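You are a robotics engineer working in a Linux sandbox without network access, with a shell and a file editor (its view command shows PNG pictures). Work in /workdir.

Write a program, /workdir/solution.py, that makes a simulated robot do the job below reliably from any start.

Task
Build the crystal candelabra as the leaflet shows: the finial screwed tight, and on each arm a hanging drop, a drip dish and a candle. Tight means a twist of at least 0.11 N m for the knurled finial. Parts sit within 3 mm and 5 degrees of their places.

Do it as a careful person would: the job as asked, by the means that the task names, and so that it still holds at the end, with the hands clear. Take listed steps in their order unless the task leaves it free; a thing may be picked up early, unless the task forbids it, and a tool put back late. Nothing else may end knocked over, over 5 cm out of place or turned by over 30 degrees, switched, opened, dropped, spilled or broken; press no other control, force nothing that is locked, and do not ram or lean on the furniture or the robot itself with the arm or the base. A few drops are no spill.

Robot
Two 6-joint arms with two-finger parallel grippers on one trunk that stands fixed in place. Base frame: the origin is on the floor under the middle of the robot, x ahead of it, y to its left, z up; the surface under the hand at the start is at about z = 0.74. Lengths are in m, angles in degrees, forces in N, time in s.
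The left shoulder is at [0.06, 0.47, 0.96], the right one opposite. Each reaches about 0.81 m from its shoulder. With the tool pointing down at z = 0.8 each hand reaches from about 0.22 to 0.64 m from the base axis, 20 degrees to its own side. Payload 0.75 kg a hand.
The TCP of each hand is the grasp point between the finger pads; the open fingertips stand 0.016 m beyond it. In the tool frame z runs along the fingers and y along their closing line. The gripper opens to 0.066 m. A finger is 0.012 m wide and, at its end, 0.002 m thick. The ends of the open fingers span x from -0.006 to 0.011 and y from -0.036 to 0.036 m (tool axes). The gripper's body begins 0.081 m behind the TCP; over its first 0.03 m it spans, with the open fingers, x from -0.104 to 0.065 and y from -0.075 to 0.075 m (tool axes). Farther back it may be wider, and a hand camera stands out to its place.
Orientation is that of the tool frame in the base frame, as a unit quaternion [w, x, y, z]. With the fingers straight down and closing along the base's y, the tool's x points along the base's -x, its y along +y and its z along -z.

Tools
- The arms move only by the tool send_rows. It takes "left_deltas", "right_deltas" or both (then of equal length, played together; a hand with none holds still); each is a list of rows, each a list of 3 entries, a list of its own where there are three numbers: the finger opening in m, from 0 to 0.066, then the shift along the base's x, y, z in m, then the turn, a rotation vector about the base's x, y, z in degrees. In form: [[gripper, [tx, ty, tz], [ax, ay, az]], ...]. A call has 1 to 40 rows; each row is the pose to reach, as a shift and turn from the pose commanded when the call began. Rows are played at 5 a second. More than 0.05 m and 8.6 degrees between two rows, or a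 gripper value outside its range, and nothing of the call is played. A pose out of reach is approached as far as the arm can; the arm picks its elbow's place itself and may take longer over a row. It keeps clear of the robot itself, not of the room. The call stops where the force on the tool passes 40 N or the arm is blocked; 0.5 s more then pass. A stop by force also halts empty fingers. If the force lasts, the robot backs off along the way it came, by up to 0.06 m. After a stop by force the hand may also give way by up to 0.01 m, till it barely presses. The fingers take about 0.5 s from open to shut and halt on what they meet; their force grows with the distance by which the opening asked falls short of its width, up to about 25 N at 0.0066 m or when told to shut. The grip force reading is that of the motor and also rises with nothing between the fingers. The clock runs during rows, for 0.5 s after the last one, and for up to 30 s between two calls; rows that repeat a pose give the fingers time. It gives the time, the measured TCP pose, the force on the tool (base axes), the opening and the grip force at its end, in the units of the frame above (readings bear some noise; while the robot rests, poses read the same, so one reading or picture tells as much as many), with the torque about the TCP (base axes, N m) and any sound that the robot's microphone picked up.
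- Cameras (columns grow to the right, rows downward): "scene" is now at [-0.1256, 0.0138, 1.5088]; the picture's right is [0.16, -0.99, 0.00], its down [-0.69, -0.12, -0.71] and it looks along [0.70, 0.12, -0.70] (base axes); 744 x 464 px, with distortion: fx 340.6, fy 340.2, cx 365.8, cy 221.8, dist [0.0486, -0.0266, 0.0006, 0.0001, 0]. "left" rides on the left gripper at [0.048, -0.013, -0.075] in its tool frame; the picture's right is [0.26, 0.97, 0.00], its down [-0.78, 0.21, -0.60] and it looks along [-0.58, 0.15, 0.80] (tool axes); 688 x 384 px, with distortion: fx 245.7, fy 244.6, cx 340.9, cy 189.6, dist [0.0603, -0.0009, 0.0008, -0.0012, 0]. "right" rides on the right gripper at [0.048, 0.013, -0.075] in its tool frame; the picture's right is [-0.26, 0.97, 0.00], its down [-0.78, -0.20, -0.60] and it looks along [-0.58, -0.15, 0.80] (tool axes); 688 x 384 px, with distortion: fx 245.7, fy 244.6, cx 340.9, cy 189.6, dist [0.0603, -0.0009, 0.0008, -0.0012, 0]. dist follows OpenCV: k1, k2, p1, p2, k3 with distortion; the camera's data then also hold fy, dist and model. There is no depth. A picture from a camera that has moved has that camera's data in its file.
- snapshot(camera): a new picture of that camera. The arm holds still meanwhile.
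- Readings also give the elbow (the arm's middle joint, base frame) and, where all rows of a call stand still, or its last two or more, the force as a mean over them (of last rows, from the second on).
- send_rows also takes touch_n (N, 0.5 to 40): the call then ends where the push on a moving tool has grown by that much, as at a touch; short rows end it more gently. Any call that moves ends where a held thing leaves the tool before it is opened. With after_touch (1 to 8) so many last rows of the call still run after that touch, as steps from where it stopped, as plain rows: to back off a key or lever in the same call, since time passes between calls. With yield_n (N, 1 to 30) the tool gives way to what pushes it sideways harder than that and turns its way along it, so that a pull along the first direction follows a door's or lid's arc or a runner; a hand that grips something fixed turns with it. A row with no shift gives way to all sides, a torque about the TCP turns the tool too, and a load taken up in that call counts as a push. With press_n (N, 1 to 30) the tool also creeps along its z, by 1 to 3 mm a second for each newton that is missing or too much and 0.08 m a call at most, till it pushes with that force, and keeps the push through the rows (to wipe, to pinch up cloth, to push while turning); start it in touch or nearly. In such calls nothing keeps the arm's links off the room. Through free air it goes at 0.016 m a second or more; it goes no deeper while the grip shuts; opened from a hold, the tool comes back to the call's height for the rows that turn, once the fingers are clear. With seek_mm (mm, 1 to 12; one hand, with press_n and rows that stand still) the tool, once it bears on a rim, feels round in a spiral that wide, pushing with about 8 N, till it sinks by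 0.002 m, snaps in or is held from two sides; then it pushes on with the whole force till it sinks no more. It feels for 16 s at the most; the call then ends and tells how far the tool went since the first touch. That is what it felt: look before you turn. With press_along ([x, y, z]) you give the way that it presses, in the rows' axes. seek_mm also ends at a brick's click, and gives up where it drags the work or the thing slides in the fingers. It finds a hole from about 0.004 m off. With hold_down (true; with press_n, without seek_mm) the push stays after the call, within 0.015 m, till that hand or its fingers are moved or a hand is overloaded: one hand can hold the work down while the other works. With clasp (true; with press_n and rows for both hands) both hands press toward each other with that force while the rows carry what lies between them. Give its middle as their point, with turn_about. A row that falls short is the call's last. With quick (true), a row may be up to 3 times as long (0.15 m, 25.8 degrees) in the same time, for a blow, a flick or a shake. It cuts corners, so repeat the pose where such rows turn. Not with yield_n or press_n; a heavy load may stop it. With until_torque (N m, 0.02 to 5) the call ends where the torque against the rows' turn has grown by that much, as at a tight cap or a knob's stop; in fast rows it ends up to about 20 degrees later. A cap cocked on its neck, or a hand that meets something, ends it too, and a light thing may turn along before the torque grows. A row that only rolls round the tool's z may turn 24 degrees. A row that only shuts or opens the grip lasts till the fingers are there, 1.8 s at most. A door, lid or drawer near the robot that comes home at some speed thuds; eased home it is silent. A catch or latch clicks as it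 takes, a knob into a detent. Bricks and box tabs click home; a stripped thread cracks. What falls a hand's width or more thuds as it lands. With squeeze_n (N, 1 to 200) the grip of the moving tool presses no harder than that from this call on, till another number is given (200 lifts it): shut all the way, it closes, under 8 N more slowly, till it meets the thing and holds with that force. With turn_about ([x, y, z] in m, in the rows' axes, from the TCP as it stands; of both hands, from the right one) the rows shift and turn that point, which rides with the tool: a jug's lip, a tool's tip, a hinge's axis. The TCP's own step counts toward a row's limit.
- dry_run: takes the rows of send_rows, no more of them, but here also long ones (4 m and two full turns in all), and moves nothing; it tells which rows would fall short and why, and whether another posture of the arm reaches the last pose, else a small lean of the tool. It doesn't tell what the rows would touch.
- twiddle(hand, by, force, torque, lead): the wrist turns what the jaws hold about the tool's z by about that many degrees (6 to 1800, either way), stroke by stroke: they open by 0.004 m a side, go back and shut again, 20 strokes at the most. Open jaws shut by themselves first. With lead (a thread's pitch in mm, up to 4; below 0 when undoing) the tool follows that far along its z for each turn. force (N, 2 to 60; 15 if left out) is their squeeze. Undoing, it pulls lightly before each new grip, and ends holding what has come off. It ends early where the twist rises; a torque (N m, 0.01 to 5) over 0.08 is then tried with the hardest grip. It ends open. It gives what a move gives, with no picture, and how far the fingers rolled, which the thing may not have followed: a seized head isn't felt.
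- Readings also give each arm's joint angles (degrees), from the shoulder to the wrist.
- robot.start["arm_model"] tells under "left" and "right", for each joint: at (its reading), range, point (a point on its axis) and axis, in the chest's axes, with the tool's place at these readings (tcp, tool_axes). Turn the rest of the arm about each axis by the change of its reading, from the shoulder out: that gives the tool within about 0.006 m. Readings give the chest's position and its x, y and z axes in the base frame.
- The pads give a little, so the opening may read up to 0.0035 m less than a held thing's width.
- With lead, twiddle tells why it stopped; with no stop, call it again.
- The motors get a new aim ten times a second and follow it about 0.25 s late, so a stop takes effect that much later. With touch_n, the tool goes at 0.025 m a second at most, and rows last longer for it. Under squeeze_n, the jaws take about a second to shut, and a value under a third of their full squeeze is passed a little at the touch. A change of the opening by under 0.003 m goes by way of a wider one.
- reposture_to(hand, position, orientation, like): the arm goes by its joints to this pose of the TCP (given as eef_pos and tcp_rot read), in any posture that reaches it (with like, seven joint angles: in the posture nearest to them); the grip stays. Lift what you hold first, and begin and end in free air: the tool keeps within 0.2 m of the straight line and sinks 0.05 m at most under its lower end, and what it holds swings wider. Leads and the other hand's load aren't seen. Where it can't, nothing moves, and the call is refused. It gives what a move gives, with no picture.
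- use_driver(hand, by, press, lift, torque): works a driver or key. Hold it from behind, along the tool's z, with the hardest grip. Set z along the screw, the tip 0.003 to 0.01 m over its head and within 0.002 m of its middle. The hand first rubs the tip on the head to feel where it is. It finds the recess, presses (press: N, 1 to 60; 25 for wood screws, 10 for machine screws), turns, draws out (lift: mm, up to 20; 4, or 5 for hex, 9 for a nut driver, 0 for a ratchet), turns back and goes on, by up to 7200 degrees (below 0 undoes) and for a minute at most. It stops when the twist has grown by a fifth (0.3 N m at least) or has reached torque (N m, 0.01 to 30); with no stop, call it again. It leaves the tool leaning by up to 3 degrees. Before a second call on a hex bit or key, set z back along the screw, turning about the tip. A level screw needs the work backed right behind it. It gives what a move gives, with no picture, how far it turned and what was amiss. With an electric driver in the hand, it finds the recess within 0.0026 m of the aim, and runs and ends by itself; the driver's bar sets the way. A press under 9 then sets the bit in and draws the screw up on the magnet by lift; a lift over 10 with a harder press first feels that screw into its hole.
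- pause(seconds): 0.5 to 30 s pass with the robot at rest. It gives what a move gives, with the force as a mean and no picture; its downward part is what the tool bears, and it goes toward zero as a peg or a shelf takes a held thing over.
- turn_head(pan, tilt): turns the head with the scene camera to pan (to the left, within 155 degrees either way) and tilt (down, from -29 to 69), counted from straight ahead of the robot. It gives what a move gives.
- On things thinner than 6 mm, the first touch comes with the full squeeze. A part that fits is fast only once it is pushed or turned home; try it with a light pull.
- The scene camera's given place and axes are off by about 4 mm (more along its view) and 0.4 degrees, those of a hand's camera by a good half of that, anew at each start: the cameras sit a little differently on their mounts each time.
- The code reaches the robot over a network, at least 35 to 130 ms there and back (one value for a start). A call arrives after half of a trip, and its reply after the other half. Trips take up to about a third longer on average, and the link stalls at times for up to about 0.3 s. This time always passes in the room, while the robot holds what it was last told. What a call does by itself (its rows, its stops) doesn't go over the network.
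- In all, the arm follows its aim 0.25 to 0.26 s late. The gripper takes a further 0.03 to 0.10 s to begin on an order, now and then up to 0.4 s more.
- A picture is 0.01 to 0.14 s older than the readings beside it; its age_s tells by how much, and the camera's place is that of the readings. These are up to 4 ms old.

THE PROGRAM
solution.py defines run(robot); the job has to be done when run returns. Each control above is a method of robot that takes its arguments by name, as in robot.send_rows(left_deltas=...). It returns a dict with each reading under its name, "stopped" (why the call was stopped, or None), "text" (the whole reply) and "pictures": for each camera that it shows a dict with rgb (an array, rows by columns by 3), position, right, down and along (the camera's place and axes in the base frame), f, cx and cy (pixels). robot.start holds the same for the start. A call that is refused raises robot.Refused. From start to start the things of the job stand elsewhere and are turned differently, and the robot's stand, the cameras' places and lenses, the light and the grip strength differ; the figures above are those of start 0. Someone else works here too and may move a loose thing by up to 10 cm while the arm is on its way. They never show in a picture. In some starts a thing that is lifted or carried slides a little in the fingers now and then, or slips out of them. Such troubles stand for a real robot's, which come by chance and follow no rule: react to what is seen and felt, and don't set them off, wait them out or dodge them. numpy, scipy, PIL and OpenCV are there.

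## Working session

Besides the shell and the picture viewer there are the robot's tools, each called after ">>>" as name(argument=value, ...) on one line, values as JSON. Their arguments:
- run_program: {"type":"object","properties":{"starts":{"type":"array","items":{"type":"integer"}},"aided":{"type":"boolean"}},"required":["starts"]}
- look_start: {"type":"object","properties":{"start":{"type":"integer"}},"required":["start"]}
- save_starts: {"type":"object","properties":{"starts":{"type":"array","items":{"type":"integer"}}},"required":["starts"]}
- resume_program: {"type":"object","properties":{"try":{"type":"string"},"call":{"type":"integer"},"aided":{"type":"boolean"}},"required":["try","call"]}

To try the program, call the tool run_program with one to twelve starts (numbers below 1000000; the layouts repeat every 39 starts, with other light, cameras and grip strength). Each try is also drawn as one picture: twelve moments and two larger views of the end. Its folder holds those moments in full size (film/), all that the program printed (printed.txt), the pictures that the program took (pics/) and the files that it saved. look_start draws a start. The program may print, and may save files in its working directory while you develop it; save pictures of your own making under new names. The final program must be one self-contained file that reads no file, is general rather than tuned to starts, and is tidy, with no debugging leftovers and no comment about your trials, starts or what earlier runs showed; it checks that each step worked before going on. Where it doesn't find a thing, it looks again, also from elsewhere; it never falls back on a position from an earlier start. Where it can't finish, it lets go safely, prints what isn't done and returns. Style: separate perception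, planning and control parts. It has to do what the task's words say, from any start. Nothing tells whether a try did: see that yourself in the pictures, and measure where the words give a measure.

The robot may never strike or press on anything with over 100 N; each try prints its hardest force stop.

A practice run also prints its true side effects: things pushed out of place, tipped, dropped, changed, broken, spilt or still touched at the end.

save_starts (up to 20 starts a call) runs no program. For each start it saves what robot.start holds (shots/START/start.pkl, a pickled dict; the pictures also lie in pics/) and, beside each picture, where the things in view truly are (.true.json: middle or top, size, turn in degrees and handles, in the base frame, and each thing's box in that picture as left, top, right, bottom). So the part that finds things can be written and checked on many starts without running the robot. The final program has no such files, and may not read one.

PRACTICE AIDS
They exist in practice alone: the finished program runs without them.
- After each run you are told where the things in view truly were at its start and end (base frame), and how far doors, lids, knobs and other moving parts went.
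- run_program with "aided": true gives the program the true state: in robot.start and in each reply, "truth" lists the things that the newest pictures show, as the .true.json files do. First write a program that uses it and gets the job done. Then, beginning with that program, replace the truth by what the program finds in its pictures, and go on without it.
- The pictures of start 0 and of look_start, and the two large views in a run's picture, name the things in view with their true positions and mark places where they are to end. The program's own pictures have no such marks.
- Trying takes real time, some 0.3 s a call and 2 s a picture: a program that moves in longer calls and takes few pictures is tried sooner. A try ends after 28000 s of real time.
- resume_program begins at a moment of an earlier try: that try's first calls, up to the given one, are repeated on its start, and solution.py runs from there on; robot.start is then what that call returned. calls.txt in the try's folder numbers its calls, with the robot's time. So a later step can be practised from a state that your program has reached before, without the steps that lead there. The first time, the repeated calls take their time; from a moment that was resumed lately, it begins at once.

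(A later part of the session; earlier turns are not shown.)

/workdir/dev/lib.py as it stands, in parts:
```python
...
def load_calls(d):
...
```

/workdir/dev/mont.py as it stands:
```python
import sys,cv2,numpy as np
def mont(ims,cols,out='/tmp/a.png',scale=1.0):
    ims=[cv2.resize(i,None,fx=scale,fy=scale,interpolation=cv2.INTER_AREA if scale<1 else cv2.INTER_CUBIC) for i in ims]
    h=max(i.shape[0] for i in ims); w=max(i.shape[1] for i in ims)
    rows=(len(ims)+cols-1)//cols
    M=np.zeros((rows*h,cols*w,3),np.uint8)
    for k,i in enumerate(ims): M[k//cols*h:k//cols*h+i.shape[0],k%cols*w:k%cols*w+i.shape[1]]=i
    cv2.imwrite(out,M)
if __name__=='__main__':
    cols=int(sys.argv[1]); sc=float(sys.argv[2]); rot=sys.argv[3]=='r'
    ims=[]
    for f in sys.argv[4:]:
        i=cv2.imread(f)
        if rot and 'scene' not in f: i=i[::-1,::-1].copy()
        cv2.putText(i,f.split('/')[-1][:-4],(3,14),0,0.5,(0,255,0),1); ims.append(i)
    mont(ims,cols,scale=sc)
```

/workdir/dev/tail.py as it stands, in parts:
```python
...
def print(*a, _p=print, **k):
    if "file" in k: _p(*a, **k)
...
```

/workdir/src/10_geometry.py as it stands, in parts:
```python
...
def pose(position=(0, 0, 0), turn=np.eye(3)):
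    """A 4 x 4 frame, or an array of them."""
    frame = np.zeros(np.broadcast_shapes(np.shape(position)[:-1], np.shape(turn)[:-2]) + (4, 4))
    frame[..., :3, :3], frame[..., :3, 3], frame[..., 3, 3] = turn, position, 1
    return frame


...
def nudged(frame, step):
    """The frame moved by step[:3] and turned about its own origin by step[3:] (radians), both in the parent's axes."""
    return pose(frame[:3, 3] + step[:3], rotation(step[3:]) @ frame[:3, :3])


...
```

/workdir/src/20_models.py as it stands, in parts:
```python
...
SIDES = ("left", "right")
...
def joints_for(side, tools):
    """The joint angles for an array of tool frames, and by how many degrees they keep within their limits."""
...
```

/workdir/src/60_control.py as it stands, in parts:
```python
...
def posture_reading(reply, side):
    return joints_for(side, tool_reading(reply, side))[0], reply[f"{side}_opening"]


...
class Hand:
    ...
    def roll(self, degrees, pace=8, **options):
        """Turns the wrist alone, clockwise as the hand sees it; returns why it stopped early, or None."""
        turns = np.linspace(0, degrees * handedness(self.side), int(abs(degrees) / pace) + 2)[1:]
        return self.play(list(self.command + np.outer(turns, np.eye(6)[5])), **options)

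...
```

```bash
cd /workdir && cat src/80_job.py dev/tail.py dev/replay.py dev/lib.py dev/build.py
```

```text
# ======================================================================================================================
# The job
# ======================================================================================================================


class Job:
    """The leaflet's steps in their order. After a setback the same step starts again from what is then seen."""
    TRIES = 8

    def __init__(self, robot):
        self.skills = Skills(robot)
        self.world, self.planner = self.skills.world, self.skills.planner
        self.seats = {}

    @property
    def stand(self):
        return self.world.all(STAND)[0]

    def persist(self, action, done):
        """Repeats an action till it is done; gives up after too many setbacks in a row."""
        setbacks = 0
        while not done():
            try:
                self.take_stock()
                action()
            except Setback as setback:
                print(f"Trying again, as {setback}.")
                setbacks += 1
                if setbacks == self.TRIES:
                    raise

    def take_stock(self):
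        """Notices parts that have left a hand, and looks for lost ones."""
        for hand in self.skills.hands.values():
            if self.skills.load(hand) is not None and hand.limb.opening < hand.width - 0.002:
                self.skills.check_load(hand)
        if self.skills.lost_at:
            self.skills.hunt([])

    def holder(self):
        return next((hand for hand in self.skills.hands.values() if self.skills.load(hand) is not None), None)

    def bring_stand_near(self):
        """Slides the stand to where the hands reach all round it, once the way there is clear."""
        goal = self.planner.stand_goal(self.stand)

        def action():
            obstacles = self.planner.in_the_way(self.stand, goal)
            if self.holder() is not None:
                self.skills.set_down(self.holder(), np.linspace(self.stand.frame[:3, 3], goal[:3, 3], 4))
            elif obstacles:
                self.skills.take(obstacles[:1], [])
            else:
                self.skills.slide_stand(self.stand, goal)
        self.persist(action, lambda: goal is None or length((goal - self.stand.frame)[:2, 3]) < 0.015)

    def mount_next(self, kind):
        """One move toward filling a seat: take a part, hand it over, or put it in."""
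        seats, hand = [seat for seat in self.seats[kind] if seat.part is None], self.holder()
        if hand is None:
            loose = [body for body in self.world.all(kind) if body.parent is None]
            if not loose:
                self.skills.hunt([])
                raise Setback(f"no loose {kind.name} was in sight")
            self.skills.take(loose, seats)
            return
        body, solids = self.skills.load(hand), self.planner.solids(hand.limb)
        choice = self.planner.placings(hand.limb, kind, [Grasp(inverse(body.local), hand.width + 0.002)], seats, solids)[0]
        if choice.cost > HANDOVER_COST + 1:
            worth = self.planner.worth(kind, seats, solids)
            if choice.cost > HANDOVER_COST + 1 + worth[self.planner.other(hand.limb)].min():
                self.skills.pass_on(hand, worth)
                return
        self.skills.put(hand, choice)

    def mount(self, kind):
        if kind not in self.seats:
            if kind is ARM:
                self.seats[kind] = [Seat(kind, self.stand, socket) for socket in SOCKETS]
            else:
                bases = [self.stand] if kind in (COLUMN, FINIAL) else [seat.part for seat in self.seats[ARM]]
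                self.seats[kind] = [Seat(kind, base, SEATS[kind]) for base in bases]
        self.persist(lambda: self.mount_next(kind), lambda: all(seat.part is not None for seat in self.seats[kind]))

    def prepare(self):
        self.skills.hunt([self.skills.wake()])

    def build(self):
        self.prepare()
        self.bring_stand_near()
        for kind in PARTS:
            self.mount(kind)


def run(robot):
    Job(robot).build()


# ---- development only ----
import pickle, time, traceback, sys, io, os, functools
_LOG = open("log.txt", "w") if "OFFLINE" not in globals() else sys.stdout
np.set_printoptions(precision=1, suppress=True, linewidth=200)
def LOG(*a):
    print(f"[{REC.count if REC else 0}]", *a, file=_LOG, flush=True)
REC = None
class Rec:
    def __init__(s, r, count=0):
        s._r = r; s.start = r.start; s.Refused = r.Refused; s.count = count; s.file = open("calls.pkl", "wb"); s.last = r.start
        pickle.dump(("start", {"count": count}, r.start), s.file); s.truth = {}
    def __getattr__(s, n):
        def f(**k):
            s.count += 1
            try: out = getattr(s._r, n)(**k)
            except s.Refused as e:
                LOG("REFUSED", n, e); pickle.dump((n, k, str(e)), s.file); raise
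            slim = dict(out); slim["pictures"] = {c: {a: b for a, b in d.items() if a != "rgb"} for c, d in (out.get("pictures") or {}).items()}
            pickle.dump((n, k, slim), s.file); s.file.flush()
            if n != "snapshot": s.last = out
            if out.get("truth"): s.truth = out["truth"]
            if out.get("stopped"): LOG("stopped:", out["stopped"])
            for line in out.get("text", "").splitlines():
                if "sound" in line.lower() or "heard" in line.lower(): LOG("SOUND", line[:200])
            return out
        return f
class _P(pickle.Pickler):
    def persistent_id(s, o):
        if o is REC: return "REC"
        if isinstance(o, Picture): return "None"
        if isinstance(o, (Kind, type)):
            for n, v in globals().items():
                if v is o and (isinstance(o, Kind) or o.__module__ == __name__) and n[0].isupper(): return n
class _U(pickle.Unpickler):
    def persistent_load(s, n): return globals().get(n)
def mm(v): return (np.asarray(v) * 1e3).round(1).tolist()
def short(b): return f"{b.kind.name.replace('candle board', 'CB').replace('arm board', 'AB')[:4]}{b.slots.start // 6}"
def brief(a):
    if isinstance(a, Hand): return a.side
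    if isinstance(a, Body): return short(a)
    if isinstance(a, Kind): return a.name
    if isinstance(a, Choice): return f"<{a.limb.side} c{a.cost:.1f} w{a.grasp.width*1e3:.0f} lean{angle_between(a.grasp.frame[:3, 2], -Z):.0f} tool{angle_between(a.tool[:3, 2], -Z):.0f} at{a.tool[:3, 3].round(3).tolist()}>"
    if isinstance(a, list) and a and isinstance(a[0], Body): return str([short(b) for b in a])
    return ""
def traced(cls, *names):
    for n in names:
        def w(self, *a, _f=getattr(cls, n), _n=n, **k):
            LOG(">", _n, *[brief(x) for x in a], f"cpu{time.process_time():.0f}"); return _f(self, *a, **k)
        setattr(cls, n, w)
def after(cls, n):
    def deco(g):
        f = getattr(cls, n)
        def w(self, *a, **k):
            out = f(self, *a, **k); g(self, out, *a); return out
        setattr(cls, n, w)
    return deco
traced(Skills, "take", "close_in", "put", "insert", "screw", "pass_on", "slide_stand", "set_down", "hunt", "release")
_FITS = []
@after(World, "measure")
def _(w, out, view, body, *a):
    fit, sound = out
    if fit is not None and (sound or fit.points > 25):
        _FITS.append(f"{'' if sound else '!'}{short(body)}:{fit.support*100:.0f}" + (f"/c{fit.colour*100:.0f}/s{fit.surprise:.0f}/n{fit.points}" if not sound else f"({length(fit.step[:3])*1e3:.1f},{np.degrees(length(fit.step[3:])):.0f})" if length(fit.step[:3]) > 0.001 or isinstance(body.parent, Limb) else ""))
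@after(World, "observe")
def _(w, out, picture, *a):
    LOG("  look", picture.camera, *_FITS); _FITS.clear()
    if "HOOK" in globals(): HOOK(w, picture)
@after(Search, "accept")
def _(s, out, kind, fit):
    LOG("  found", short(s.world.bodies[-1]), apply(fit.frame, kind.mesh.middle).round(3).tolist(), f"tilt{angle_between(fit.frame[:3, 2], Z):.0f} s{fit.support:.2f} c{fit.colour:.2f} n{fit.points}")
@after(Hand, "slide")
def _(h, out, tool, *a):
    e = difference(h.limb.frame, tool); LOG("  slide err", mm(e[:3]), f"{np.degrees(length(e[3:])):.1f}deg F", REC.last.get(h.side + "_wrist_force"))
@after(Hand, "haul")
def _(h, out, shift):
    LOG("  haul", mm(shift), "lag", mm(difference(forward(h.side, h.command), forward(h.side, h.limb.joints))[:3]), "at", mm(h.limb.frame[:3, 3]), "F", REC.last.get(h.side + "_wrist_force"), "open", mm(h.limb.opening))
@after(Hand, "grip")
def _(h, out, opening):
    LOG("  grip", mm(opening), "->", mm(h.limb.opening), REC.last.get(h.side + "_grasp_force"))
@after(Planner, "stand_goal")
def _(p, out, stand):
    LOG("stand at", mm(stand.frame[:2, 3]), "goal", None if out is None else mm(out[:2, 3]))
_seated = Skills.seated
def _s(body, seat):
    e = inverse(seat.frame) @ body.frame
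    LOG("  seated?", short(body), mm(e[:3, 3]), "tilt", np.degrees(rotation_vector(aligning(Z, e[:3, 2]) if body.kind.round else e[:3, :3])).round(1).tolist(), "misses", body.misses); return _seated(body, seat)
Skills.seated = staticmethod(_s)
_init = Setback.__init__
def _i(s, *a): LOG("SETBACK", *a); _init(s, *a)
Setback.__init__ = _i
def print(*a, _p=print, **k):
    if "file" in k: _p(*a, **k)
_stock = Job.take_stock
def _t(job):
    if "OFFLINE" not in globals():
        os.makedirs("ck", exist_ok=True); _P(open(f"ck/{REC.count}.pkl", "wb")).dump(job); LOG("checkpoint")
    _stock(job)
Job.take_stock = _t
RESUME, UNTIL = None, None
def steps(job):
    if not job.seats: job.bring_stand_near()
    for kind in PARTS:
        if kind is UNTIL: break
        job.mount(kind)
def run(robot):
    global REC
    REC = Rec(robot, RESUME[1] if RESUME else 0)
    job = None
    try:
        if RESUME: job = _U(open(f"/workdir/runs/{RESUME[0]}/ck/{RESUME[1]}.pkl", "rb")).load()
        else:
            job = Job(REC); job.prepare(); _t(job)
        steps(job)
        end = "ok"
    except Exception as e:
        LOG(traceback.format_exc()); end = repr(e)[:100]
    LOG("END", end, f"cpu{time.process_time():.0f}"); sys.stdout.write(end + "\n")
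def truth_of(name): return [(t["centre"], t["yaw"], t["tilt"]) for t in REC.truth if name in t["name"]]
@after(Hand, "roll")
def _(h, out, degrees, *a):
    LOG("  roll", round(degrees), "q7", round(h.limb.joints[5], 1), "T", REC.last.get(h.side + "_torque"), "F", REC.last.get(h.side + "_wrist_force"), "open", mm(h.limb.opening), truth_of("finial"))
"""python dev/replay.py RUN FROM(checkpoint or 0) TO [picture call numbers] : replays recorded replies offline"""
import sys,os; sys.path.insert(0,'/workdir/dev')
OFFLINE=True
from lib import load_calls,call_picture,mont,NAMES
import glob
for _f in sorted(glob.glob('/workdir/src/[0-9]*.py'))+['/workdir/dev/tail.py']: exec(compile(open(_f).read(),_f,'exec'))
class Done(BaseException): pass
class Fake:
    class Refused(Exception): pass
    def __init__(s,d,count,stop):
        s.C=load_calls(d); s.base=s.C[0][1].get('count',0); s.start=s.C[0][2]; s.count=count; s.stop=stop; s.last=s.start; s.truth={}
    def __getattr__(s,n):
        def f(**k):
            while True:
                s.count+=1
                if s.count>s.stop or s.count-s.base>=len(s.C): raise Done()
                name,args,o=s.C[s.count-s.base]
                if name==n: break
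                if name=='snapshot': s.count-=1; return s.last
                if n=='snapshot': s.last=o; s.job.skills.world.set_postures({x:posture_reading(o,x) for x in SIDES})
            if n=='snapshot':
                c=args['camera']; o=dict(o); o['pictures']={k['camera']:call_picture(None,0,c,o['pictures'][c])}
            else: s.last=o
            return o
        return f
def overlay(view,bodies,scale=2):
    im=cv2.resize(view.picture.rgb[...,::-1],None,fx=scale,fy=scale,interpolation=cv2.INTER_CUBIC)
    for b in bodies:
        if view.may_show(b.kind.mesh,b.frame):
            for u in view.outline(b.kind.mesh,b.frame,b,300).pixels: cv2.circle(im,tuple(int(a) for a in ((u+0.5)*scale-0.5)*4),int(2*scale),(0,0,255) if b.misses else (0,160,0),-1,cv2.LINE_AA,2)
    im=im[::-1,::-1].copy() if view.picture.camera!='scene' else im
    cv2.putText(im,str(REC.count),(5,40),0,1.4,(255,0,0),3); return im
IMS=[]; WANT=[]
def HOOK(w,p):
    if REC.count in WANT or WANT==[0]: IMS.append(overlay(w.view(p),w.bodies))
def replay(d,start,stop):
    global REC
    REC=Fake(d,start,stop)
    try:
        if start: REC.job=job=_U(open(f'/workdir/runs/{d}/ck/{start}.pkl','rb')).load()
        else: REC.job=job=Job(REC); job.prepare()
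        steps(job)
    except Done: pass
    return job
if __name__=='__main__':
    WANT=[int(a) for a in sys.argv[4:]]
    job=replay(sys.argv[1],int(sys.argv[2]),int(sys.argv[3]))
    if IMS: mont(IMS[-12:],1 if len(IMS)<2 else 2 if len(IMS)<7 else 3,scale=1 if len(IMS)<2 else 0.6 if len(IMS)<7 else 0.42)
import glob,sys,pickle,json,time
sys.path.insert(0,'/workdir/dev')
for _f in sorted(glob.glob('/workdir/src/[0-9]*.py')): exec(compile(open(_f).read(),_f,'exec'))
from mont import mont
NAMES={'scroll arm':ARM,'candelabra stand':STAND,'pink glass column':COLUMN,'knurled finial':FINIAL,'pink drip dish':DISH,'cream candle':CANDLE,'crystal drop':DROP,'arm board':ARM_BOARD,'candle board':CANDLE_BOARD}
def all_truth(s):
    T={}
    for c in ['scene','left','right']:
        for t in json.load(open(f'/workdir/shots/{s}/pics/000_{c}.true.json'))['things']: T[(t['name'],tuple(t['centre']))]=t
    return list(T.values())
def truth_frame(t):
    k=NAMES[t['name']]; R=about(Z,t['yaw']-(30 if k is STAND else 0))
    R=R@(about(Y,t['tilt']) if k is ARM and t['tilt']<8 else about(X,t['tilt']))
    mid={CANDLE:[0,0,0.061],ARM_BOARD:[0,0,.024],CANDLE_BOARD:[0,0,.024]}.get(k,k.mesh.middle)
    return k,pose(np.array(t['centre'])-R@mid,R)
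def load_calls(d):
    out=[]; f=open(f'/workdir/runs/{d}/calls.pkl','rb')
    while True:
        try: out.append(pickle.load(f))
        except (EOFError,pickle.UnpicklingError): break
    files=sorted([p for p in glob.glob(f'/workdir/runs/{d}/pics/*.png') if '/000_' not in p],key=lambda p:int(p.split('/')[-1].split('_')[0]))
    snaps=[c for c in out if c[0]=='snapshot']
    for (n,k,o),p in zip(snaps,files[len(files)-len(snaps):] if len(files)>len(snaps)+1 else files):
        assert k['camera'] in p,(p,k); o['pictures'][k['camera']]['file']=p
    return out
def call_picture(d,i,c,data):
    if 'rgb' not in data:
        data=dict(data); data['rgb']=cv2.imread(data['file'])[...,::-1].copy()
    return data
np.set_printoptions(precision=2,suppress=True,linewidth=200)
import sys,glob
src="".join(open(f).read() for f in sorted(glob.glob('/workdir/src/[0-9]*.py')))
for f in sys.argv[1:]: src+=open('/workdir/dev/'+f+'.py').read()
compile(src,'solution.py','exec'); open('/workdir/solution.py','w').write(src); print(len(src.splitlines()),'lines')
```

```bash
cd /workdir && sed -n 1,140p runs/016_start2/log.txt | cut -c1-200
```

```text
[6]   look scene stan10:89(2.1,0) CB8:94(2.9,0) AB9:74(5.8,0)
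[6] > hunt  cpu3
[8]   look left AB9:94(14.7,5)
[11]   look left AB9:86(4.0,1)
[13]   look left stan10:83(1.4,0) AB9:94(1.7,0)
[15]   look left AB9:76(1.1,0)
[18]   look right CB8:87(4.8,2)
[20]   look right CB8:84(1.7,0)
[23]   look right !stan10:86/c0/s1/n63 CB8:78(3.1,0)
[25]   look right stan10:72 CB8:94
[25]   found arm11 [0.296, 0.43, 0.806] tilt3 s0.89 c0.92 n454
[25]   found arm12 [0.396, 0.439, 0.806] tilt4 s0.83 c0.90 n627
[25]   found arm13 [0.496, 0.448, 0.806] tilt4 s0.85 c0.90 n647
[25]   found drop14 [0.283, -0.013, 0.794] tilt0 s0.70 c0.87 n71
[25]   found drop15 [0.287, -0.093, 0.794] tilt1 s0.83 c0.94 n72
[25]   found drop16 [0.29, -0.172, 0.794] tilt1 s0.87 c0.75 n135
[25]   found cand17 [0.494, -0.005, 0.815] tilt0 s0.94 c1.00 n111
[25]   found cand18 [0.497, -0.084, 0.815] tilt0 s0.94 c1.00 n306
[25]   found cand19 [0.5, -0.164, 0.815] tilt0 s0.89 c1.00 n269
[25]   found colu20 [0.476, 0.668, 0.793] tilt0 s0.89 c0.96 n282
[25]   found dish21 [0.451, -0.268, 0.748] tilt1 s0.79 c0.90 n624
[25]   found dish22 [0.538, 0.24, 0.748] tilt1 s0.86 c0.87 n207
[25]   found dish23 [0.556, -0.149, 0.768] tilt62 s0.77 c0.91 n69
[25]   found fini24 [0.351, 0.713, 0.767] tilt3 s0.87 c0.92 n90
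[25] checkpoint
[25] stand at [368.1, 199.3] goal None
[25] checkpoint
[25] > take ['colu20']  cpu15
[28] > close_in left colu20 <left c0.8 w33 lean15 tool15 at[0.477, 0.669, 0.813]> cpu16
[29]   look left fini24:96(2.2,3) colu20:71(2.2,0)
[30]   slide err [0.8, 0.6, -1.3] 0.3deg F [3.6, 1.8, 0.2]
[31]   look left fini24:74(1.9,1) colu20:71
[32]   slide err [-1.2, 0.6, -0.3] 0.2deg F [-6.4, -1.7, -1.7]
[33]   slide err [0.8, -0.2, 1.0] 0.2deg F [-7.3, -1.4, -1.2]
[34]   slide err [0.8, 1.5, 1.1] 0.3deg F [3.2, 2.0, 0.7]
[35]   slide err [-1.2, -0.5, -0.6] 0.4deg F [-1.4, -0.1, -0.9]
[36]   slide err [1.9, 0.5, 1.6] 0.3deg F [2.9, 1.0, 0.2]
[37]   grip 0.0 -> 33.0 33.3
[38]   slide err [-1.6, -1.4, -2.4] 0.7deg F [1.9, -0.6, -3.8]
[39]   look left fini24:96(1.4,0) colu20:70(0.8,1)
[39] checkpoint
[39] > put left <left c0.6 w35 lean15 tool15 at[0.37, 0.203, 0.933]> cpu16
[41]   look left stan10:99 AB9:99(1.0,0) colu20:70(0.1,0)
[42]   slide err [-0.7, 0.3, -1.6] 0.3deg F [-1.3, 2.6, -4.5]
[43]   look left stan10:96 AB9:93 arm11:83(1.3,0) colu20:74(0.0,0)
[44]   slide err [-0.8, 0.0, -1.0] 0.4deg F [-2.9, 2.3, -4.4]
[45]   slide err [0.1, -0.7, -0.5] 0.2deg F [3.5, -3.8, 1.6]
[46]   slide err [0.1, 0.4, -1.0] 0.2deg F [7.3, -7.9, 3.2]
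[47]   slide err [-0.9, -0.3, -0.9] 0.1deg F [2.0, -1.6, -0.9]
[48]   look left stan10:94 AB9:89 arm11:86 colu20:73(0.1,0)
[49]   slide err [-0.9, -0.8, -0.7] 0.2deg F [-0.3, 0.1, -2.8]
[50]   slide err [-0.0, -0.5, -1.3] 0.2deg F [-1.6, 1.6, -3.4]
[51]   slide err [-0.2, -0.8, -0.9] 0.3deg F [-1.1, 1.0, -3.6]
[52]   slide err [0.3, -0.7, -0.7] 0.1deg F [3.4, -4.0, 0.4]
[52] > insert left colu20  cpu18
[53]   slide err [-0.5, -0.1, 5.5] 0.8deg F [-1.1, 0.0, 1.2]
[53] SETBACK the column does not go in
[54]   slide err [-0.6, 0.2, 0.9] 0.1deg F [-3.9, 3.4, -5.2]
[55]   slide err [-0.9, 0.6, -0.8] 0.2deg F [-4.7, 6.9, -9.3]
[55] checkpoint
[55] > put left <left c1.1 w35 lean15 tool15 at[0.366, 0.197, 0.933]> cpu18
[58]   look left stan10:74 CB8:95 colu20:83(0.6,1)
[59]   slide err [1.0, 0.0, 1.3] 0.2deg F [7.1, -6.1, 3.9]
[60]   look left stan10:76 CB8:94 cand17:92(2.1,0) colu20:81(0.5,1)
[61]   slide err [1.5, 0.0, -0.7] 0.2deg F [-4.6, 2.7, -5.1]
[62]   slide err [1.2, -0.4, -0.5] 0.1deg F [2.1, -1.2, -0.7]
[63]   slide err [1.1, -0.4, -0.4] 0.1deg F [8.4, -5.9, 2.8]
[64]   slide err [0.4, -0.6, -0.2] 0.2deg F [2.8, -1.4, -1.0]
[65]   slide err [0.2, 0.6, -0.4] 0.1deg F [-3.8, 3.5, -6.1]
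[66]   look left stan10:73 CB8:96(1.3,0) cand17:95(1.2,0) colu20:83(0.5,0)
[67]   slide err [1.0, -0.6, 1.2] 0.2deg F [4.2, -3.8, 1.1]
[68]   slide err [1.2, 0.4, -0.4] 0.1deg F [2.4, -2.1, -0.9]
[69]   slide err [0.7, 0.0, -0.3] 0.1deg F [7.9, -5.4, 2.7]
[70]   slide err [0.1, 0.3, 0.1] 0.1deg F [-2.6, 1.0, -5.2]
[71]   slide err [0.1, 0.2, 0.4] 0.1deg F [5.5, -4.5, 1.0]
[72]   look left stan10:74 CB8:95 cand17:92(1.3,0) colu20:81(0.4,0)
[73]   slide err [-0.6, -0.2, 0.6] 0.1deg F [6.9, -5.4, 2.6]
[74]   slide err [-0.4, -0.4, 0.1] 0.1deg F [-3.6, 2.2, -5.8]
[74] > insert left colu20  cpu19
[75]   slide err [0.1, 0.1, -1.4] 0.2deg F [0.2, 0.2, -3.1]
[76]   slide err [0.8, -0.7, 4.6] 0.2deg F [5.1, -2.9, 7.2]
[76] > release left colu20 stan10 cpu20
[78]   grip 51.0 -> 51.2 0.0
[79]   slide err [0.4, -0.1, -0.3] 0.4deg F [2.0, -2.2, -1.0]
[80]   look left stan10:88 CB8:77(1.0,0) cand17:94(2.1,0) colu20:87(1.6,0)
[80]   seated? colu20 [0.3, 1.3, 0.3] tilt [0.3, -0.1, 0.0] misses 0
[80] checkpoint
[80] > take ['fini24']  cpu20
[81] > close_in left fini24 <left c1.0 w26 lean0 tool6 at[0.353, 0.711, 0.762]> cpu20
[82]   look left AB9:85(1.0,0) arm13:88 fini24:96(4.4,6)
[83]   slide err [-0.2, 0.8, 0.6] 0.2deg F [-0.9, -0.6, -0.8]
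[84]   look left AB9:93 fini24:82(1.5,2)
[85]   slide err [-0.9, -1.0, -0.6] 0.4deg F [1.8, 1.3, -1.6]
[86]   slide err [0.3, 0.7, -0.7] 0.2deg F [1.9, 1.2, -0.8]
[87]   grip 0.0 -> 26.9 32.5
[88]   slide err [-2.2, -1.6, -4.7] 0.7deg F [-2.0, -2.6, -4.3]
[89]   look left AB9:91 arm13:64 fini24:62(3.8,2)
[89] checkpoint
[89] > put left <left c0.2 w29 lean2 tool2 at[0.37, 0.202, 0.983]> cpu21
[91]   look left stan10:88 colu20:96 AB9:91 CB8:91 arm11:100 cand17:95 fini24:59(0.8,1)
[92]   slide err [-0.3, -0.0, 3.0] 0.5deg F [0.8, -1.5, -0.9]
[93]   look left stan10:85 colu20:93 AB9:82 CB8:90 arm11:87 cand17:96(2.5,3) fini24:63(0.7,0)
[94]   slide err [0.4, 0.2, -0.9] 0.1deg F [7.7, -6.9, 2.3]
[95]   slide err [0.7, 0.5, -0.9] 0.2deg F [7.7, -8.0, 3.0]
[96]   slide err [0.4, 1.1, -0.3] 0.2deg F [2.1, -1.4, -1.2]
[97]   slide err [0.6, 1.2, -1.4] 0.3deg F [7.4, -5.7, 1.9]
[98]   slide err [0.9, 1.3, -1.8] 0.2deg F [9.6, -8.7, 2.5]
[99]   look left stan10:86 colu20:92 AB9:73 CB8:92 arm11:87 cand17:94(1.1,2) fini24:69(0.3,0)
[100]   slide err [0.5, 1.6, -1.9] 0.2deg F [-1.0, 1.2, -2.0]
[101]   slide err [-1.1, 1.2, -1.4] 0.4deg F [-3.0, 3.6, -5.9]
[102]   slide err [0.4, -0.1, -0.8] 0.2deg F [1.6, -1.8, -1.3]
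[103]   slide err [-0.2, 0.6, -0.7] 0.1deg F [-0.1, 0.8, -3.7]
[104]   slide err [-0.7, 1.1, -0.7] 0.3deg F [-2.8, 1.3, -5.5]
[105]   look left stan10:86 colu20:94 AB9:80 CB8:87 arm11:88 cand17:85(1.2,0) fini24:70(0.2,0)
[106]   slide err [0.0, 1.1, -0.4] 0.1deg F [-2.0, 3.0, -3.8]
[107]   slide err [-0.5, 0.7, -0.3] 0.2deg F [1.8, -2.9, -1.1]
[108]   slide err [0.1, 1.0, 0.0] 0.1deg F [1.7, -2.5, -0.4]
[109]   slide err [-0.4, 0.7, 0.2] 0.1deg F [2.7, -1.1, 0.2]
[110]   slide err [0.3, 1.3, 6.3] 0.8deg F [5.8, -7.1, 9.9]
[110] SETBACK the finial does not go onto the rod
[111]   slide err [-1.3, 1.2, 1.2] 0.2deg F [-6.2, 6.3, -5.7]
[112]   slide err [-1.5, 0.6, -0.2] 0.3deg F [4.7, -2.8, 1.1]
[112] checkpoint
[112] > put left <left c0.7 w29 lean2 tool2 at[0.37, 0.196, 0.983]> cpu22
[115]   look left stan10:82 colu20:93 AB9:94 arm12:83(1.4,0) arm11:76 fini24:65(0.4,2)
[116]   slide err [-0.8, -0.9, -0.4] 0.1deg F [0.2, -0.4, -1.2]
[117]   look left stan10:85 colu20:79 AB9:91 arm12:87 arm11:75 dish22:63(1.3,1) !fini24:57/c54/s1/n65 !fini24:63/c44/s0/n54
[118]   slide err [0.2, 0.3, -0.2] 0.1deg F [0.1, -0.8, -1.7]
[119]   slide err [-1.3, -1.1, 3.6] 0.3deg F [3.2, -4.9, 9.6]
[120]   roll 9 q7 120.5 T [-0.1, -0.17, 0.05] F [-1.2, -2.1, 6.7] open 26.3 [([0.366, 0.196, 0.998], -164.0, 7)]
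[122]   roll 240 q7 -120.0 T [0.31, 0.24, -0.02] F [-0.4, 2.5, 0.7] open 26.3 [([0.366, 0.201, 0.997], -45.0, 4)]
[124]   grip 45.0 -> 45.3 0.1
[124] > screw left fini24   cpu23
[127]   grip 0.0 -> 27.9 5.8
[129]   roll 240 q7 -119.5 T [0.21, 0.25, 0.04] F [2.4, -1.8, 0.1] open 28.0 [([0.367, 0.2, 0.995], 76.0, 0)]
[131]   grip 45.0 -> 44.8 0.0
[134]   grip 0.0 -> 27.2 9.3
[136]   roll 240 q7 -119.5 T [0.16, 0.26, 0.05] F [-1.8, 1.8, -0.4] open 26.5 [([0.367, 0.2, 0.994], -157.0, 0)]
[138]   grip 45.0 -> 45.6 0.1
[141]   grip 0.0 -> 27.6 7.3
```

```bash
cd /workdir && cat dev/x2.py dev/fr.py; ls runs/016_start2; head -30 runs/016_start2/calls.txt
```

```text
def tool_at(side, position, lean, swing=0):
    sign = -handedness(side)
    return pose(np.array(position) * [1, sign, 1], about(Z, sign * swing) @ about(Y, 180 - lean))
def run(robot):
    global REC
    REC = robot = Rec(robot)
    rig = Rig(robot)
    for side, hand in rig.hands.items():
        hand.opening = 0.066
        hand.travel([np.clip(hand.limb.joints - [0, 25, 0, 0, 0, 0], JOINT_LOW, JOINT_HIGH)])
        t = tool_at(side, (0.26, 0.48, 1.1), 10, 10)
        hand.command = joints_for(side, t)[0]
        r = rig.call("reposture_to", hand=side, position=t[:3, 3].tolist(), orientation=np.roll(Rotation.from_matrix(t[:3, :3]).as_quat(), 1).tolist(), like=np.insert(hand.command, 2, 0).tolist())
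        LOG(r["text"][:300].replace("\n", " | "), hand.limb.joints - hand.command)
    random = np.random.default_rng(0)
    D = np.array([0.25, 1.15, 0.4, 0.25, 0.4, 0.15])
    for spots in ([((0.42, 0.14, 1.06), 15, -40), ((0.42, 0.4, 1.0), 0, 0)], [((0.35, 0.4, 0.98), 0, 0), ((0.45, -0.02, 1.06), 60, -50)]):
        for (side, hand), spot in zip(rig.hands.items(), spots):
            hand.play(between(side, hand.command, joints_for(side, tool_at(side, *spot))[0], 0.03))
        base = {side: hand.command for side, hand in rig.hands.items()}
        for k in range(26):
            goal = {side: base[side] + D * random.uniform(-2, 2, 6) for side in SIDES}
            for rep in range(random.choice([1, 2, 3])):
                rows, n = {}, random.choice([1, 1, 2, 5])
                for side, hand in rig.hands.items():
                    step = difference(forward(side, goal[side]), forward(side, hand.command))
                    rows[side + "_deltas"] = [[0.066, step[:3].tolist(), np.degrees(step[3:]).tolist()]] * n
                    hand.command = goal[side]
                rig.call("send_rows", **rows)
from lib import *
from scipy.optimize import least_squares
def series(d):
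    C=load_calls(d); cmd={}; out={s:[] for s in SIDES}
    for i,(n,k,o) in enumerate(C[1:],1):
        if n=='reposture_to': cmd[k['hand']]=pose(k['position'],Rotation.from_quat(np.roll(k['orientation'],-1)).as_matrix())
        if n=='send_rows':
            both=all(s+'_deltas' in k for s in SIDES)
            for s in SIDES:
                if s+'_deltas' in k and s in cmd:
                    r=k[s+'_deltas'][-1]; cmd[s]=nudged(cmd[s],np.r_[r[1],np.radians(r[2])])
                if len(cmd)==2: out[s].append((both,o['time'],len(k.get(s+'_deltas',[])),joints_for(s,cmd[s])[0],posture_reading(o,s)[0]))
    segs=[]
    for s in SIDES:
        cur=[]
        for a,b in zip(out[s],out[s][1:]):
            if b[0]: cur.append((a,b))
            elif cur: segs.append((s,cur)); cur=[]
        segs.append((s,cur))
    return segs
def sim(p,cur,j,dt=0.02):
    d,bias,ts,tf=p[0],p[1],np.exp(p[2]),np.exp(p[3])
    q=np.array([a[4][j] for a,b in cur]); c0=np.array([a[3][j] for a,b in cur]); c1=np.array([b[3][j] for a,b in cur])
    T=np.array([b[1]-a[1] for a,b in cur]); dur=np.array([b[2]*0.2+0.5 for a,b in cur])
    for t in np.arange(0,T.max(),dt):
        c=c0+(c1-c0)*np.clip((t-(T-dur)-0.15)/0.2,0,1); e=c+bias-q; ec=np.clip(e,-d,d)
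        q=q+(t<T)*(ec*(1-np.exp(-dt/ts))+(e-ec)*(1-np.exp(-dt/tf)))
    return q
if __name__=='__main__':
  D=[0.25,1.15,0.4,0.25,0.4,0.15]
  for d in sys.argv[1:]:
    for s,cur in series(d):
        row=''
        for j in range(6):
            y=np.array([b[4][j] for a,b in cur])
            r=least_squares(lambda p:np.r_[sim(p,cur,j)-y,0.01*(p[2]-2),0.01*(p[3]+2.3)],[D[j],0,2,-2.3],diff_step=None,x_scale=[.1,.1,1,1],method='lm')
            row+=' | d%.2f b%5.2f ts%4.1f tf%.2f r%.3f'%(r.x[0],r.x[1],np.exp(r.x[2]),np.exp(r.x[3]),r.fun[:-2].std())
        print(s[0],cur[0][0][3].round(0),row)
calls.pkl
calls.txt
ck
film
film.png
log.txt
pics
printed.txt
solution.py
1 2.9 s send_rows
2 4.5 s reposture_to
3 7.3 s send_rows
4 9.5 s reposture_to
5 10.7 s turn_head
6 10.8 s snapshot
7 14.7 s send_rows
8 14.8 s snapshot
9 21.0 s send_rows
10 22.4 s send_rows
11 22.5 s snapshot
12 26.5 s send_rows
13 26.6 s snapshot
14 32.1 s send_rows
15 32.2 s snapshot
16 36.4 s send_rows
17 40.7 s send_rows
18 40.8 s snapshot
19 45.1 s send_rows
20 45.2 s snapshot
21 52.3 s send_rows
22 55.9 s send_rows
23 56.0 s snapshot
24 59.7 s send_rows
25 59.8 s snapshot
26 76.0 s send_rows
27 80.2 s send_rows
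28 84.0 s send_rows
29 84.1 s snapshot
30 86.4 s send_rows
```

```bash
cd /workdir && cat > dev/jd.py <<'EOF'
from lib import *
def chain(d):
    """list of (index, side, t0, t1, commands[n+1,6], q_before, q_after, reply, args) while command is known"""
    C=load_calls(d); cmd={}; out=[]; last=C[0][2]; base=C[0][1].get('count',0)
    for i,(n,k,o) in enumerate(C[1:],1+base):
        if n=='snapshot' or isinstance(o,str): continue
        if n=='reposture_to': cmd[k['hand']]=pose(k['position'],Rotation.from_quat(np.roll(k['orientation'],-1)).as_matrix())
        if n=='send_rows':
            for s in SIDES:
                if s+'_deltas' in k and s in cmd:
                    fr=[cmd[s]]+[nudged(cmd[s],np.r_[r[1],np.radians(r[2])]) for r in k[s+'_deltas']]
                    cmd[s]=fr[-1]
                    out.append((i,s,last['time'],o['time'],joints_for(s,np.array(fr))[0],posture_reading(last,s)[0],posture_reading(o,s)[0],o,k))
                    if o['stopped']: del cmd[s]
        last=o
    return out
if __name__=='__main__':
    for i,s,t0,t1,c,q0,q1,o,k in chain(sys.argv[1]):
        if int(sys.argv[2])<=i<=int(sys.argv[3]):
            print(i,s[0],len(c)-1,'%.1f'%(t1-t0),'dq',(q1-q0).round(2),'peak-q1',(c[-2]-q1).round(2),'end-q1',(c[-1]-q1).round(2))
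EOF
python dev/jd.py 016_start2 28 110
```

```text
28 l 16 3.8 dq [-17.49  56.67 -12.66 -13.95 -42.55  41.94] peak-q1 [-0.22 -0.1  -1.11 -0.27 -0.06  0.26] end-q1 [-0.07 -1.11 -0.65 -0.07  0.17  0.08]
30 l 7 2.4 dq [-0.89  4.3   0.45 -1.81 -5.3   1.62] peak-q1 [-0.21 -0.42  0.1   0.01 -0.08 -0.19] end-q1 [-0.05 -1.34 -0.38  0.22  0.13 -0.37]
32 l 6 2.1 dq [-0.63  2.54  0.42 -0.83 -3.24  0.5 ] peak-q1 [-0.09 -0.16 -0.4   0.13  0.38 -0.01] end-q1 [ 0.07 -1.07 -0.94  0.33  0.59 -0.16]
33 l 5 1.7 dq [ 0.11  0.2  -0.77  0.54  0.86 -0.34] peak-q1 [ 0.14 -0.25 -0.8   0.05  0.05 -0.01] end-q1 [-0.02 -1.17 -0.33 -0.14 -0.13  0.14]
34 l 5 1.6 dq [-0.17 -0.07  0.16 -0.22 -0.45  0.1 ] peak-q1 [-0.01 -2.04  0.03 -0.15  0.04  0.22] end-q1 [ 0.15 -1.12 -0.38  0.    0.2   0.1 ]
35 l 5 1.6 dq [ 0.18  0.04  0.26 -0.06  0.25  0.48] peak-q1 [ 0.14 -0.24 -0.18 -0.1   0.12 -0.23] end-q1 [-0.01 -1.14 -0.6   0.05 -0.04 -0.36]
36 l 5 1.6 dq [ 0.03  0.01 -0.45 -0.07 -0.05 -0.48] peak-q1 [-0.19 -1.14 -0.59  0.12 -0.19 -0.05] end-q1 [-0.04 -1.14 -0.17  0.12 -0.02  0.06]
37 l 2 1.2 dq [-0.13 -0.02  0.    0.35 -0.08 -0.27] peak-q1 [ 0.09 -1.12 -0.17 -0.23  0.06  0.33] end-q1 [ 0.09 -1.12 -0.17 -0.23  0.06  0.33]
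38 l 12 3.1 dq [-0.07 -5.28 -2.11  2.58  7.56 -3.47] peak-q1 [ 0.08 -2.19 -0.98 -0.32  0.14  0.45] end-q1 [ 0.08 -1.29 -0.62 -0.47 -0.02  0.56]
40 l 22 5.7 dq [ 68.83 -11.55 -22.83  -1.02  45.83  47.09] peak-q1 [ 0.11 -0.22 -0.64  0.01  0.06 -0.08] end-q1 [-0.04 -1.09 -0.28 -0.14 -0.11 -0.19]
42 l 6 2.1 dq [-0.18 -0.04  2.77 -0.   -2.6   0.33] peak-q1 [-0.14 -1.01 -0.37 -0.26  0.05  0.16] end-q1 [-0.   -1.01 -0.72 -0.12  0.21  0.05]
44 l 5 2.2 dq [ 0.01  0.1  -0.24  0.06  0.23 -0.41] peak-q1 [ 0.15 -0.3  -0.85 -0.34  0.12  0.12] end-q1 [ 0.01 -1.16 -0.57 -0.21 -0.05  0.23]
45 l 5 1.6 dq [ 0.04  0.03 -0.12 -0.14 -0.18  0.15] peak-q1 [ 0.12 -2.09 -0.75 -0.21 -0.06  0.24] end-q1 [-0.03 -1.24 -0.46 -0.07  0.1   0.13]
46 l 5 1.6 dq [-0.15 -0.12  0.25  0.1  -0.1   0.04] peak-q1 [-0.02 -1.97 -0.41 -0.32  0.38  0.22] end-q1 [ 0.12 -1.11 -0.7  -0.19  0.22  0.11]
47 l 5 1.6 dq [ 0.23  0.02 -0.02 -0.13  0.14  0.21] peak-q1 [ 0.05 -0.28 -0.99 -0.19  0.24  0.01] end-q1 [-0.09 -1.13 -0.72 -0.05  0.08 -0.1 ]
49 l 5 2.0 dq [ 0.02 -0.02 -0.03  0.04 -0.06  0.02] peak-q1 [-0.28 -1.94 -1.    0.07  0.35 -0.07] end-q1 [-0.15 -1.09 -0.73 -0.07  0.19  0.03]
50 l 5 1.6 dq [-0.16  0.2  -0.17  0.07  0.11  0.09] peak-q1 [-0.12 -0.44 -0.83 -0.28  0.26  0.05] end-q1 [ 0.01 -1.28 -0.56 -0.14  0.1  -0.05]
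51 l 5 1.6 dq [-0.    0.03 -0.13  0.11  0.11 -0.19] peak-q1 [ 0.01 -2.17 -0.42 -0.39  0.15  0.02] end-q1 [ 0.01 -1.37 -0.42 -0.25 -0.01  0.13]
52 l 5 1.7 dq [ 0.05  0.03 -0.04 -0.22 -0.02  0.2 ] peak-q1 [-0.04 -2.2  -0.11 -0.17 -0.16  0.05] end-q1 [-0.04 -1.4  -0.38 -0.04  0.   -0.06]
53 l 8 2.2 dq [-0.06 -0.83  2.    0.19 -2.05  0.35] peak-q1 [-0.1  -1.34 -0.06 -0.08 -0.13  0.22] end-q1 [ 0.02 -0.54 -0.33 -0.22  0.03  0.11]
54 l 5 1.6 dq [ 0.1   0.46 -1.78 -0.26  2.07 -0.34] peak-q1 [ 0.05 -0.23 -0.87 -0.1   0.15 -0.19] end-q1 [-0.08 -1.03 -0.6   0.04 -0.01 -0.08]
55 l 5 1.6 dq [-0.1   0.   -2.01  0.19  1.98 -0.56] peak-q1 [-0.1  -0.18 -1.22 -0.05  0.4  -0.22] end-q1 [ 0.03 -0.98 -0.95 -0.18  0.24 -0.11]
56 l 28 6.9 dq [ -11.27   -7.92    2.48   20.54   11.34 -148.2 ] peak-q1 [-0.1  -1.16 -0.74 -0.83  1.2   4.71] end-q1 [-0.32 -0.13 -1.12  0.25 -0.14 -0.64]
57 l 11 2.9 dq [ -1.92   8.37  -3.09   8.69 -10.81 -43.3 ] peak-q1 [-0.11 -0.31 -1.05  0.18  0.01 -0.21] end-q1 [ 0.02 -1.11 -0.78  0.05  0.17 -0.11]
59 l 6 2.1 dq [-0.07  0.38  1.38  0.01 -1.37 -2.81] peak-q1 [ 0.17 -0.4  -0.01  0.22 -0.26 -0.02] end-q1 [ 0.04 -1.21 -0.28  0.08 -0.09  0.09]
61 l 5 2.0 dq [-0.04  0.42 -0.19 -0.03  0.32 -1.17] peak-q1 [ 0.19 -0.69  0.16  0.28 -0.08 -0.21] end-q1 [ 0.06 -1.49 -0.19  0.14 -0.08 -0.1 ]
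62 l 5 1.6 dq [-0.   -0.01 -0.    0.15  0.01 -0.25] peak-q1 [ 0.2  -2.42  0.17  0.13 -0.25  0.02] end-q1 [ 0.07 -1.63 -0.19 -0.01 -0.08  0.13]
63 l 5 1.7 dq [ 0.01 -0.02  0.    0.    0.01  0.01] peak-q1 [ 0.2  -2.4   0.16 -0.01 -0.26  0.25] end-q1 [ 0.06 -1.61 -0.19 -0.01 -0.09  0.14]
64 l 5 1.6 dq [ 0.11 -0.03 -0.01 -0.05  0.1   0.12] peak-q1 [ 0.09 -2.38  0.17  0.04 -0.36  0.13] end-q1 [-0.04 -1.58 -0.18  0.04 -0.2   0.02]
65 l 5 1.6 dq [-0.11 -0.29  0.44 -0.03 -0.29 -0.01] peak-q1 [-0.07 -2.08 -0.27  0.22 -0.07  0.14] end-q1 [ 0.06 -1.29 -0.62  0.08  0.09  0.03]
67 l 5 2.0 dq [ 0.09  0.33 -0.77 -0.02  0.49 -0.58] peak-q1 [ 0.08 -0.71 -0.38  0.28  0.   -0.31] end-q1 [-0.05 -1.49 -0.04  0.14 -0.16 -0.2 ]
68 l 5 1.6 dq [-0.18 -0.05  0.4   0.08 -0.23 -0.25] peak-q1 [ 0.   -2.24 -0.01  0.24 -0.14 -0.08] end-q1 [ 0.13 -1.5  -0.28  0.09  0.03  0.02]
69 l 5 1.6 dq [ 0.08 -0.04  0.03  0.01 -0.01  0.08] peak-q1 [ 0.17 -2.28 -0.02  0.25  0.21  0.05] end-q1 [ 0.06 -1.51 -0.29  0.1   0.04 -0.06]
70 l 5 1.6 dq [ 0.01 -0.13  0.11  0.    0.02  0.02] peak-q1 [ 0.16 -2.15 -0.13  0.25  0.19 -0.19] end-q1 [ 0.05 -1.38 -0.4   0.1   0.02 -0.08]
71 l 5 1.7 dq [-0.03  0.07 -0.14  0.1   0.16 -0.22] peak-q1 [ 0.2  -0.68 -0.53  0.15 -0.14  0.03] end-q1 [ 0.08 -1.44 -0.26 -0.   -0.14  0.14]
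73 l 5 2.2 dq [ 0.13  0.02 -0.07 -0.06  0.14 -0.1 ] peak-q1 [ 0.04 -0.67 -0.5   0.24 -0.18 -0.26] end-q1 [-0.07 -1.42 -0.23  0.09 -0.18 -0.16]
74 l 5 1.6 dq [ 0.02 -0.05  0.16 -0.03 -0.26 -0.02] peak-q1 [-0.22 -1.37 -0.1   0.27 -0.08 -0.24] end-q1 [-0.11 -1.37 -0.37  0.12  0.08 -0.13]
75 l 8 2.2 dq [-0.13 -0.02  2.42  0.03 -2.4  -0.68] peak-q1 [-0.09 -0.57 -0.46  0.22  0.31 -0.1 ] end-q1 [ 0.02 -1.32 -0.73  0.07  0.47  0.01]
76 l 25 5.6 dq [  0.05   4.23  14.63   0.68 -18.22  -4.97] peak-q1 [-0.03 -0.43  0.55  0.32 -0.78 -0.42] end-q1 [-0.03 -1.18  0.28  0.17 -0.62 -0.31]
77 l 1 0.9 dq [-0.02  0.03 -0.05  0.02  0.2  -0.11] peak-q1 [-0.01 -1.21  0.33  0.15 -0.82 -0.2 ] end-q1 [ 0.04 -1.45 -0.29  0.01 -0.17  0.11]
78 l 2 1.2 dq [ 0.02 -0.07  0.05 -0.04 -0.31 -0.  ] peak-q1 [ 0.03 -1.38 -0.35  0.05  0.14  0.11] end-q1 [ 0.03 -1.38 -0.35  0.05  0.14  0.11]
79 l 8 2.2 dq [-1.65 -2.07 -6.58 -0.85  8.73  0.49] peak-q1 [-0.17 -2.25 -0.52  0.08  0.22  0.28] end-q1 [-0.06 -1.5  -0.25  0.23  0.06  0.18]
81 l 21 5.3 dq [-67.38   5.97  23.58 -22.95 -32.66  24.2 ] peak-q1 [-0.55 -0.17  0.05 -0.09 -0.23 -0.38] end-q1 [-0.44 -0.89 -0.22  0.06 -0.07 -0.49]
83 l 10 3.0 dq [ -5.12   4.92   2.04   7.77  -8.09 -10.42] peak-q1 [-0.13 -0.1  -0.06  0.21 -0.04 -0.22] end-q1 [ 0.01 -0.84 -0.33  0.06  0.12 -0.12]
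85 l 8 2.7 dq [-0.65  3.79 -0.18  2.09 -2.73 -1.45] peak-q1 [-0.22 -0.21 -0.58  0.15 -0.4  -0.27] end-q1 [-0.09 -0.96 -0.31  0.   -0.23 -0.16]
86 l 5 1.7 dq [ 0.01  0.08 -0.13 -0.29 -0.37  0.09] peak-q1 [-0.09 -1.83 -0.46  0.11 -0.08 -0.21] end-q1 [-0.09 -1.08 -0.19  0.25  0.08 -0.21]
87 l 2 1.3 dq [-0.07 -0.05  0.11  0.17 -0.1  -0.31] peak-q1 [-0.02 -1.03 -0.3   0.08  0.18  0.1 ] end-q1 [-0.02 -1.03 -0.3   0.08  0.18  0.1 ]
88 l 12 3.0 dq [-0.12 -6.59 -0.46  0.05  7.67 -0.29] peak-q1 [ 0.05 -2.24 -0.8  -0.3   0.37  0.54] end-q1 [ 0.05 -1.49 -0.53 -0.18  0.21  0.44]
90 l 24 5.9 dq [ 82.4  -10.23 -28.09  -3.57  39.06 -25.24] peak-q1 [-0.05 -2.58 -0.15 -0.1  -0.02 -0.36] end-q1 [-0.19 -1.79  0.12  0.02 -0.19 -0.25]
92 l 6 2.2 dq [-0.1  -0.59  2.16  0.02 -2.4  -5.17] peak-q1 [ 0.05 -2.21  0.3  -0.19 -0.33  0.09] end-q1 [-0.08 -1.26  0.03 -0.07 -0.17  0.2 ]
94 l 5 2.0 dq [ 0.02  0.56 -0.08 -0.22  0.09 -0.39] peak-q1 [ 0.04 -0.64 -0.32  0.01  0.12 -0.16] end-q1 [-0.08 -1.52 -0.05  0.14 -0.04 -0.05]
95 l 5 1.6 dq [-0.17 -0.06  0.07  0.23 -0.12 -0.2 ] peak-q1 [ 0.22 -2.35 -0.39  0.05  0.24  0.26] end-q1 [ 0.09 -1.51 -0.12 -0.08  0.08  0.15]
96 l 5 1.6 dq [-0.07 -0.09  0.    0.09  0.15 -0.1 ] peak-q1 [ 0.3  -2.28 -0.4  -0.3   0.09  0.36] end-q1 [ 0.17 -1.44 -0.13 -0.19 -0.08  0.25]
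97 l 5 1.6 dq [ 0.    0.21 -0.08 -0.07  0.11  0.01] peak-q1 [ 0.29 -0.8  -0.32 -0.24 -0.02  0.34] end-q1 [ 0.17 -1.64 -0.05 -0.13 -0.18  0.23]
98 l 5 1.7 dq [-0.03 -0.17  0.31 -0.02 -0.47 -0.01] peak-q1 [ 0.32 -2.32 -0.64 -0.25  0.11  0.35] end-q1 [ 0.19 -1.52 -0.37 -0.13  0.27  0.24]
100 l 5 1.8 dq [ 0.16  0.03 -0.02 -0.31  0.19  0.2 ] peak-q1 [ 0.2  -0.72 -0.68 -0.02  0.4   0.03] end-q1 [ 0.08 -1.51 -0.41  0.09  0.24 -0.08]
101 l 5 1.6 dq [ 0.1   0.02 -0.12  0.19  0.42 -0.06] peak-q1 [ 0.13 -0.73 -0.56  0.03  0.02 -0.02] end-q1 [-0.   -1.53 -0.29 -0.08 -0.14 -0.02]
102 l 5 1.8 dq [ 0.05 -0.01 -0.09 -0.12 -0.46  0.08] peak-q1 [ 0.1  -1.52 -0.54 -0.09  0.14  0.01] end-q1 [-0.04 -1.52 -0.27  0.02  0.3  -0.1 ]
103 l 5 1.6 dq [-0.06 -0.02  0.01  0.09  0.24 -0.2 ] peak-q1 [ 0.16 -0.7  -0.58 -0.07  0.27 -0.02] end-q1 [ 0.02 -1.5  -0.31 -0.07  0.1   0.09]
104 l 5 1.6 dq [ 0.03  0.03 -0.05 -0.06  0.27  0.03] peak-q1 [ 0.13 -0.73 -0.53 -0.11  0.    0.19] end-q1 [-0.01 -1.52 -0.26 -0.01 -0.16  0.08]
106 l 5 2.0 dq [-0.09 -0.06  0.04  0.06 -0.23 -0.09] peak-q1 [ 0.26 -0.64 -0.61 -0.24 -0.06  0.24] end-q1 [ 0.13 -1.43 -0.34 -0.13  0.11  0.13]
107 l 5 1.7 dq [ 0.2   0.04 -0.08 -0.23  0.15  0.23] peak-q1 [ 0.09 -0.68 -0.53 -0.    0.13  0.03] end-q1 [-0.05 -1.47 -0.26  0.11 -0.03 -0.08]
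108 l 5 1.6 dq [-0.16 -0.08  0.04  0.15 -0.15 -0.18] peak-q1 [-0.04 -0.6  -0.6   0.08 -0.06 -0.01] end-q1 [ 0.11 -1.39 -0.33 -0.03  0.11  0.09]
109 l 5 1.6 dq [ 0.04  0.02 -0.04  0.09  0.11  0.02] peak-q1 [ 0.22 -0.61 -0.56 -0.23  0.17  0.2 ] end-q1 [ 0.09 -1.41 -0.29 -0.13  0.01  0.09]
110 l 8 2.2 dq [-0.02 -0.35  1.51 -0.23 -1.95  0.24] peak-q1 [ 0.24  0.11  0.16 -0.02 -0.26  0.04] end-q1 [ 0.11 -0.69 -0.11  0.09 -0.09 -0.07]
```

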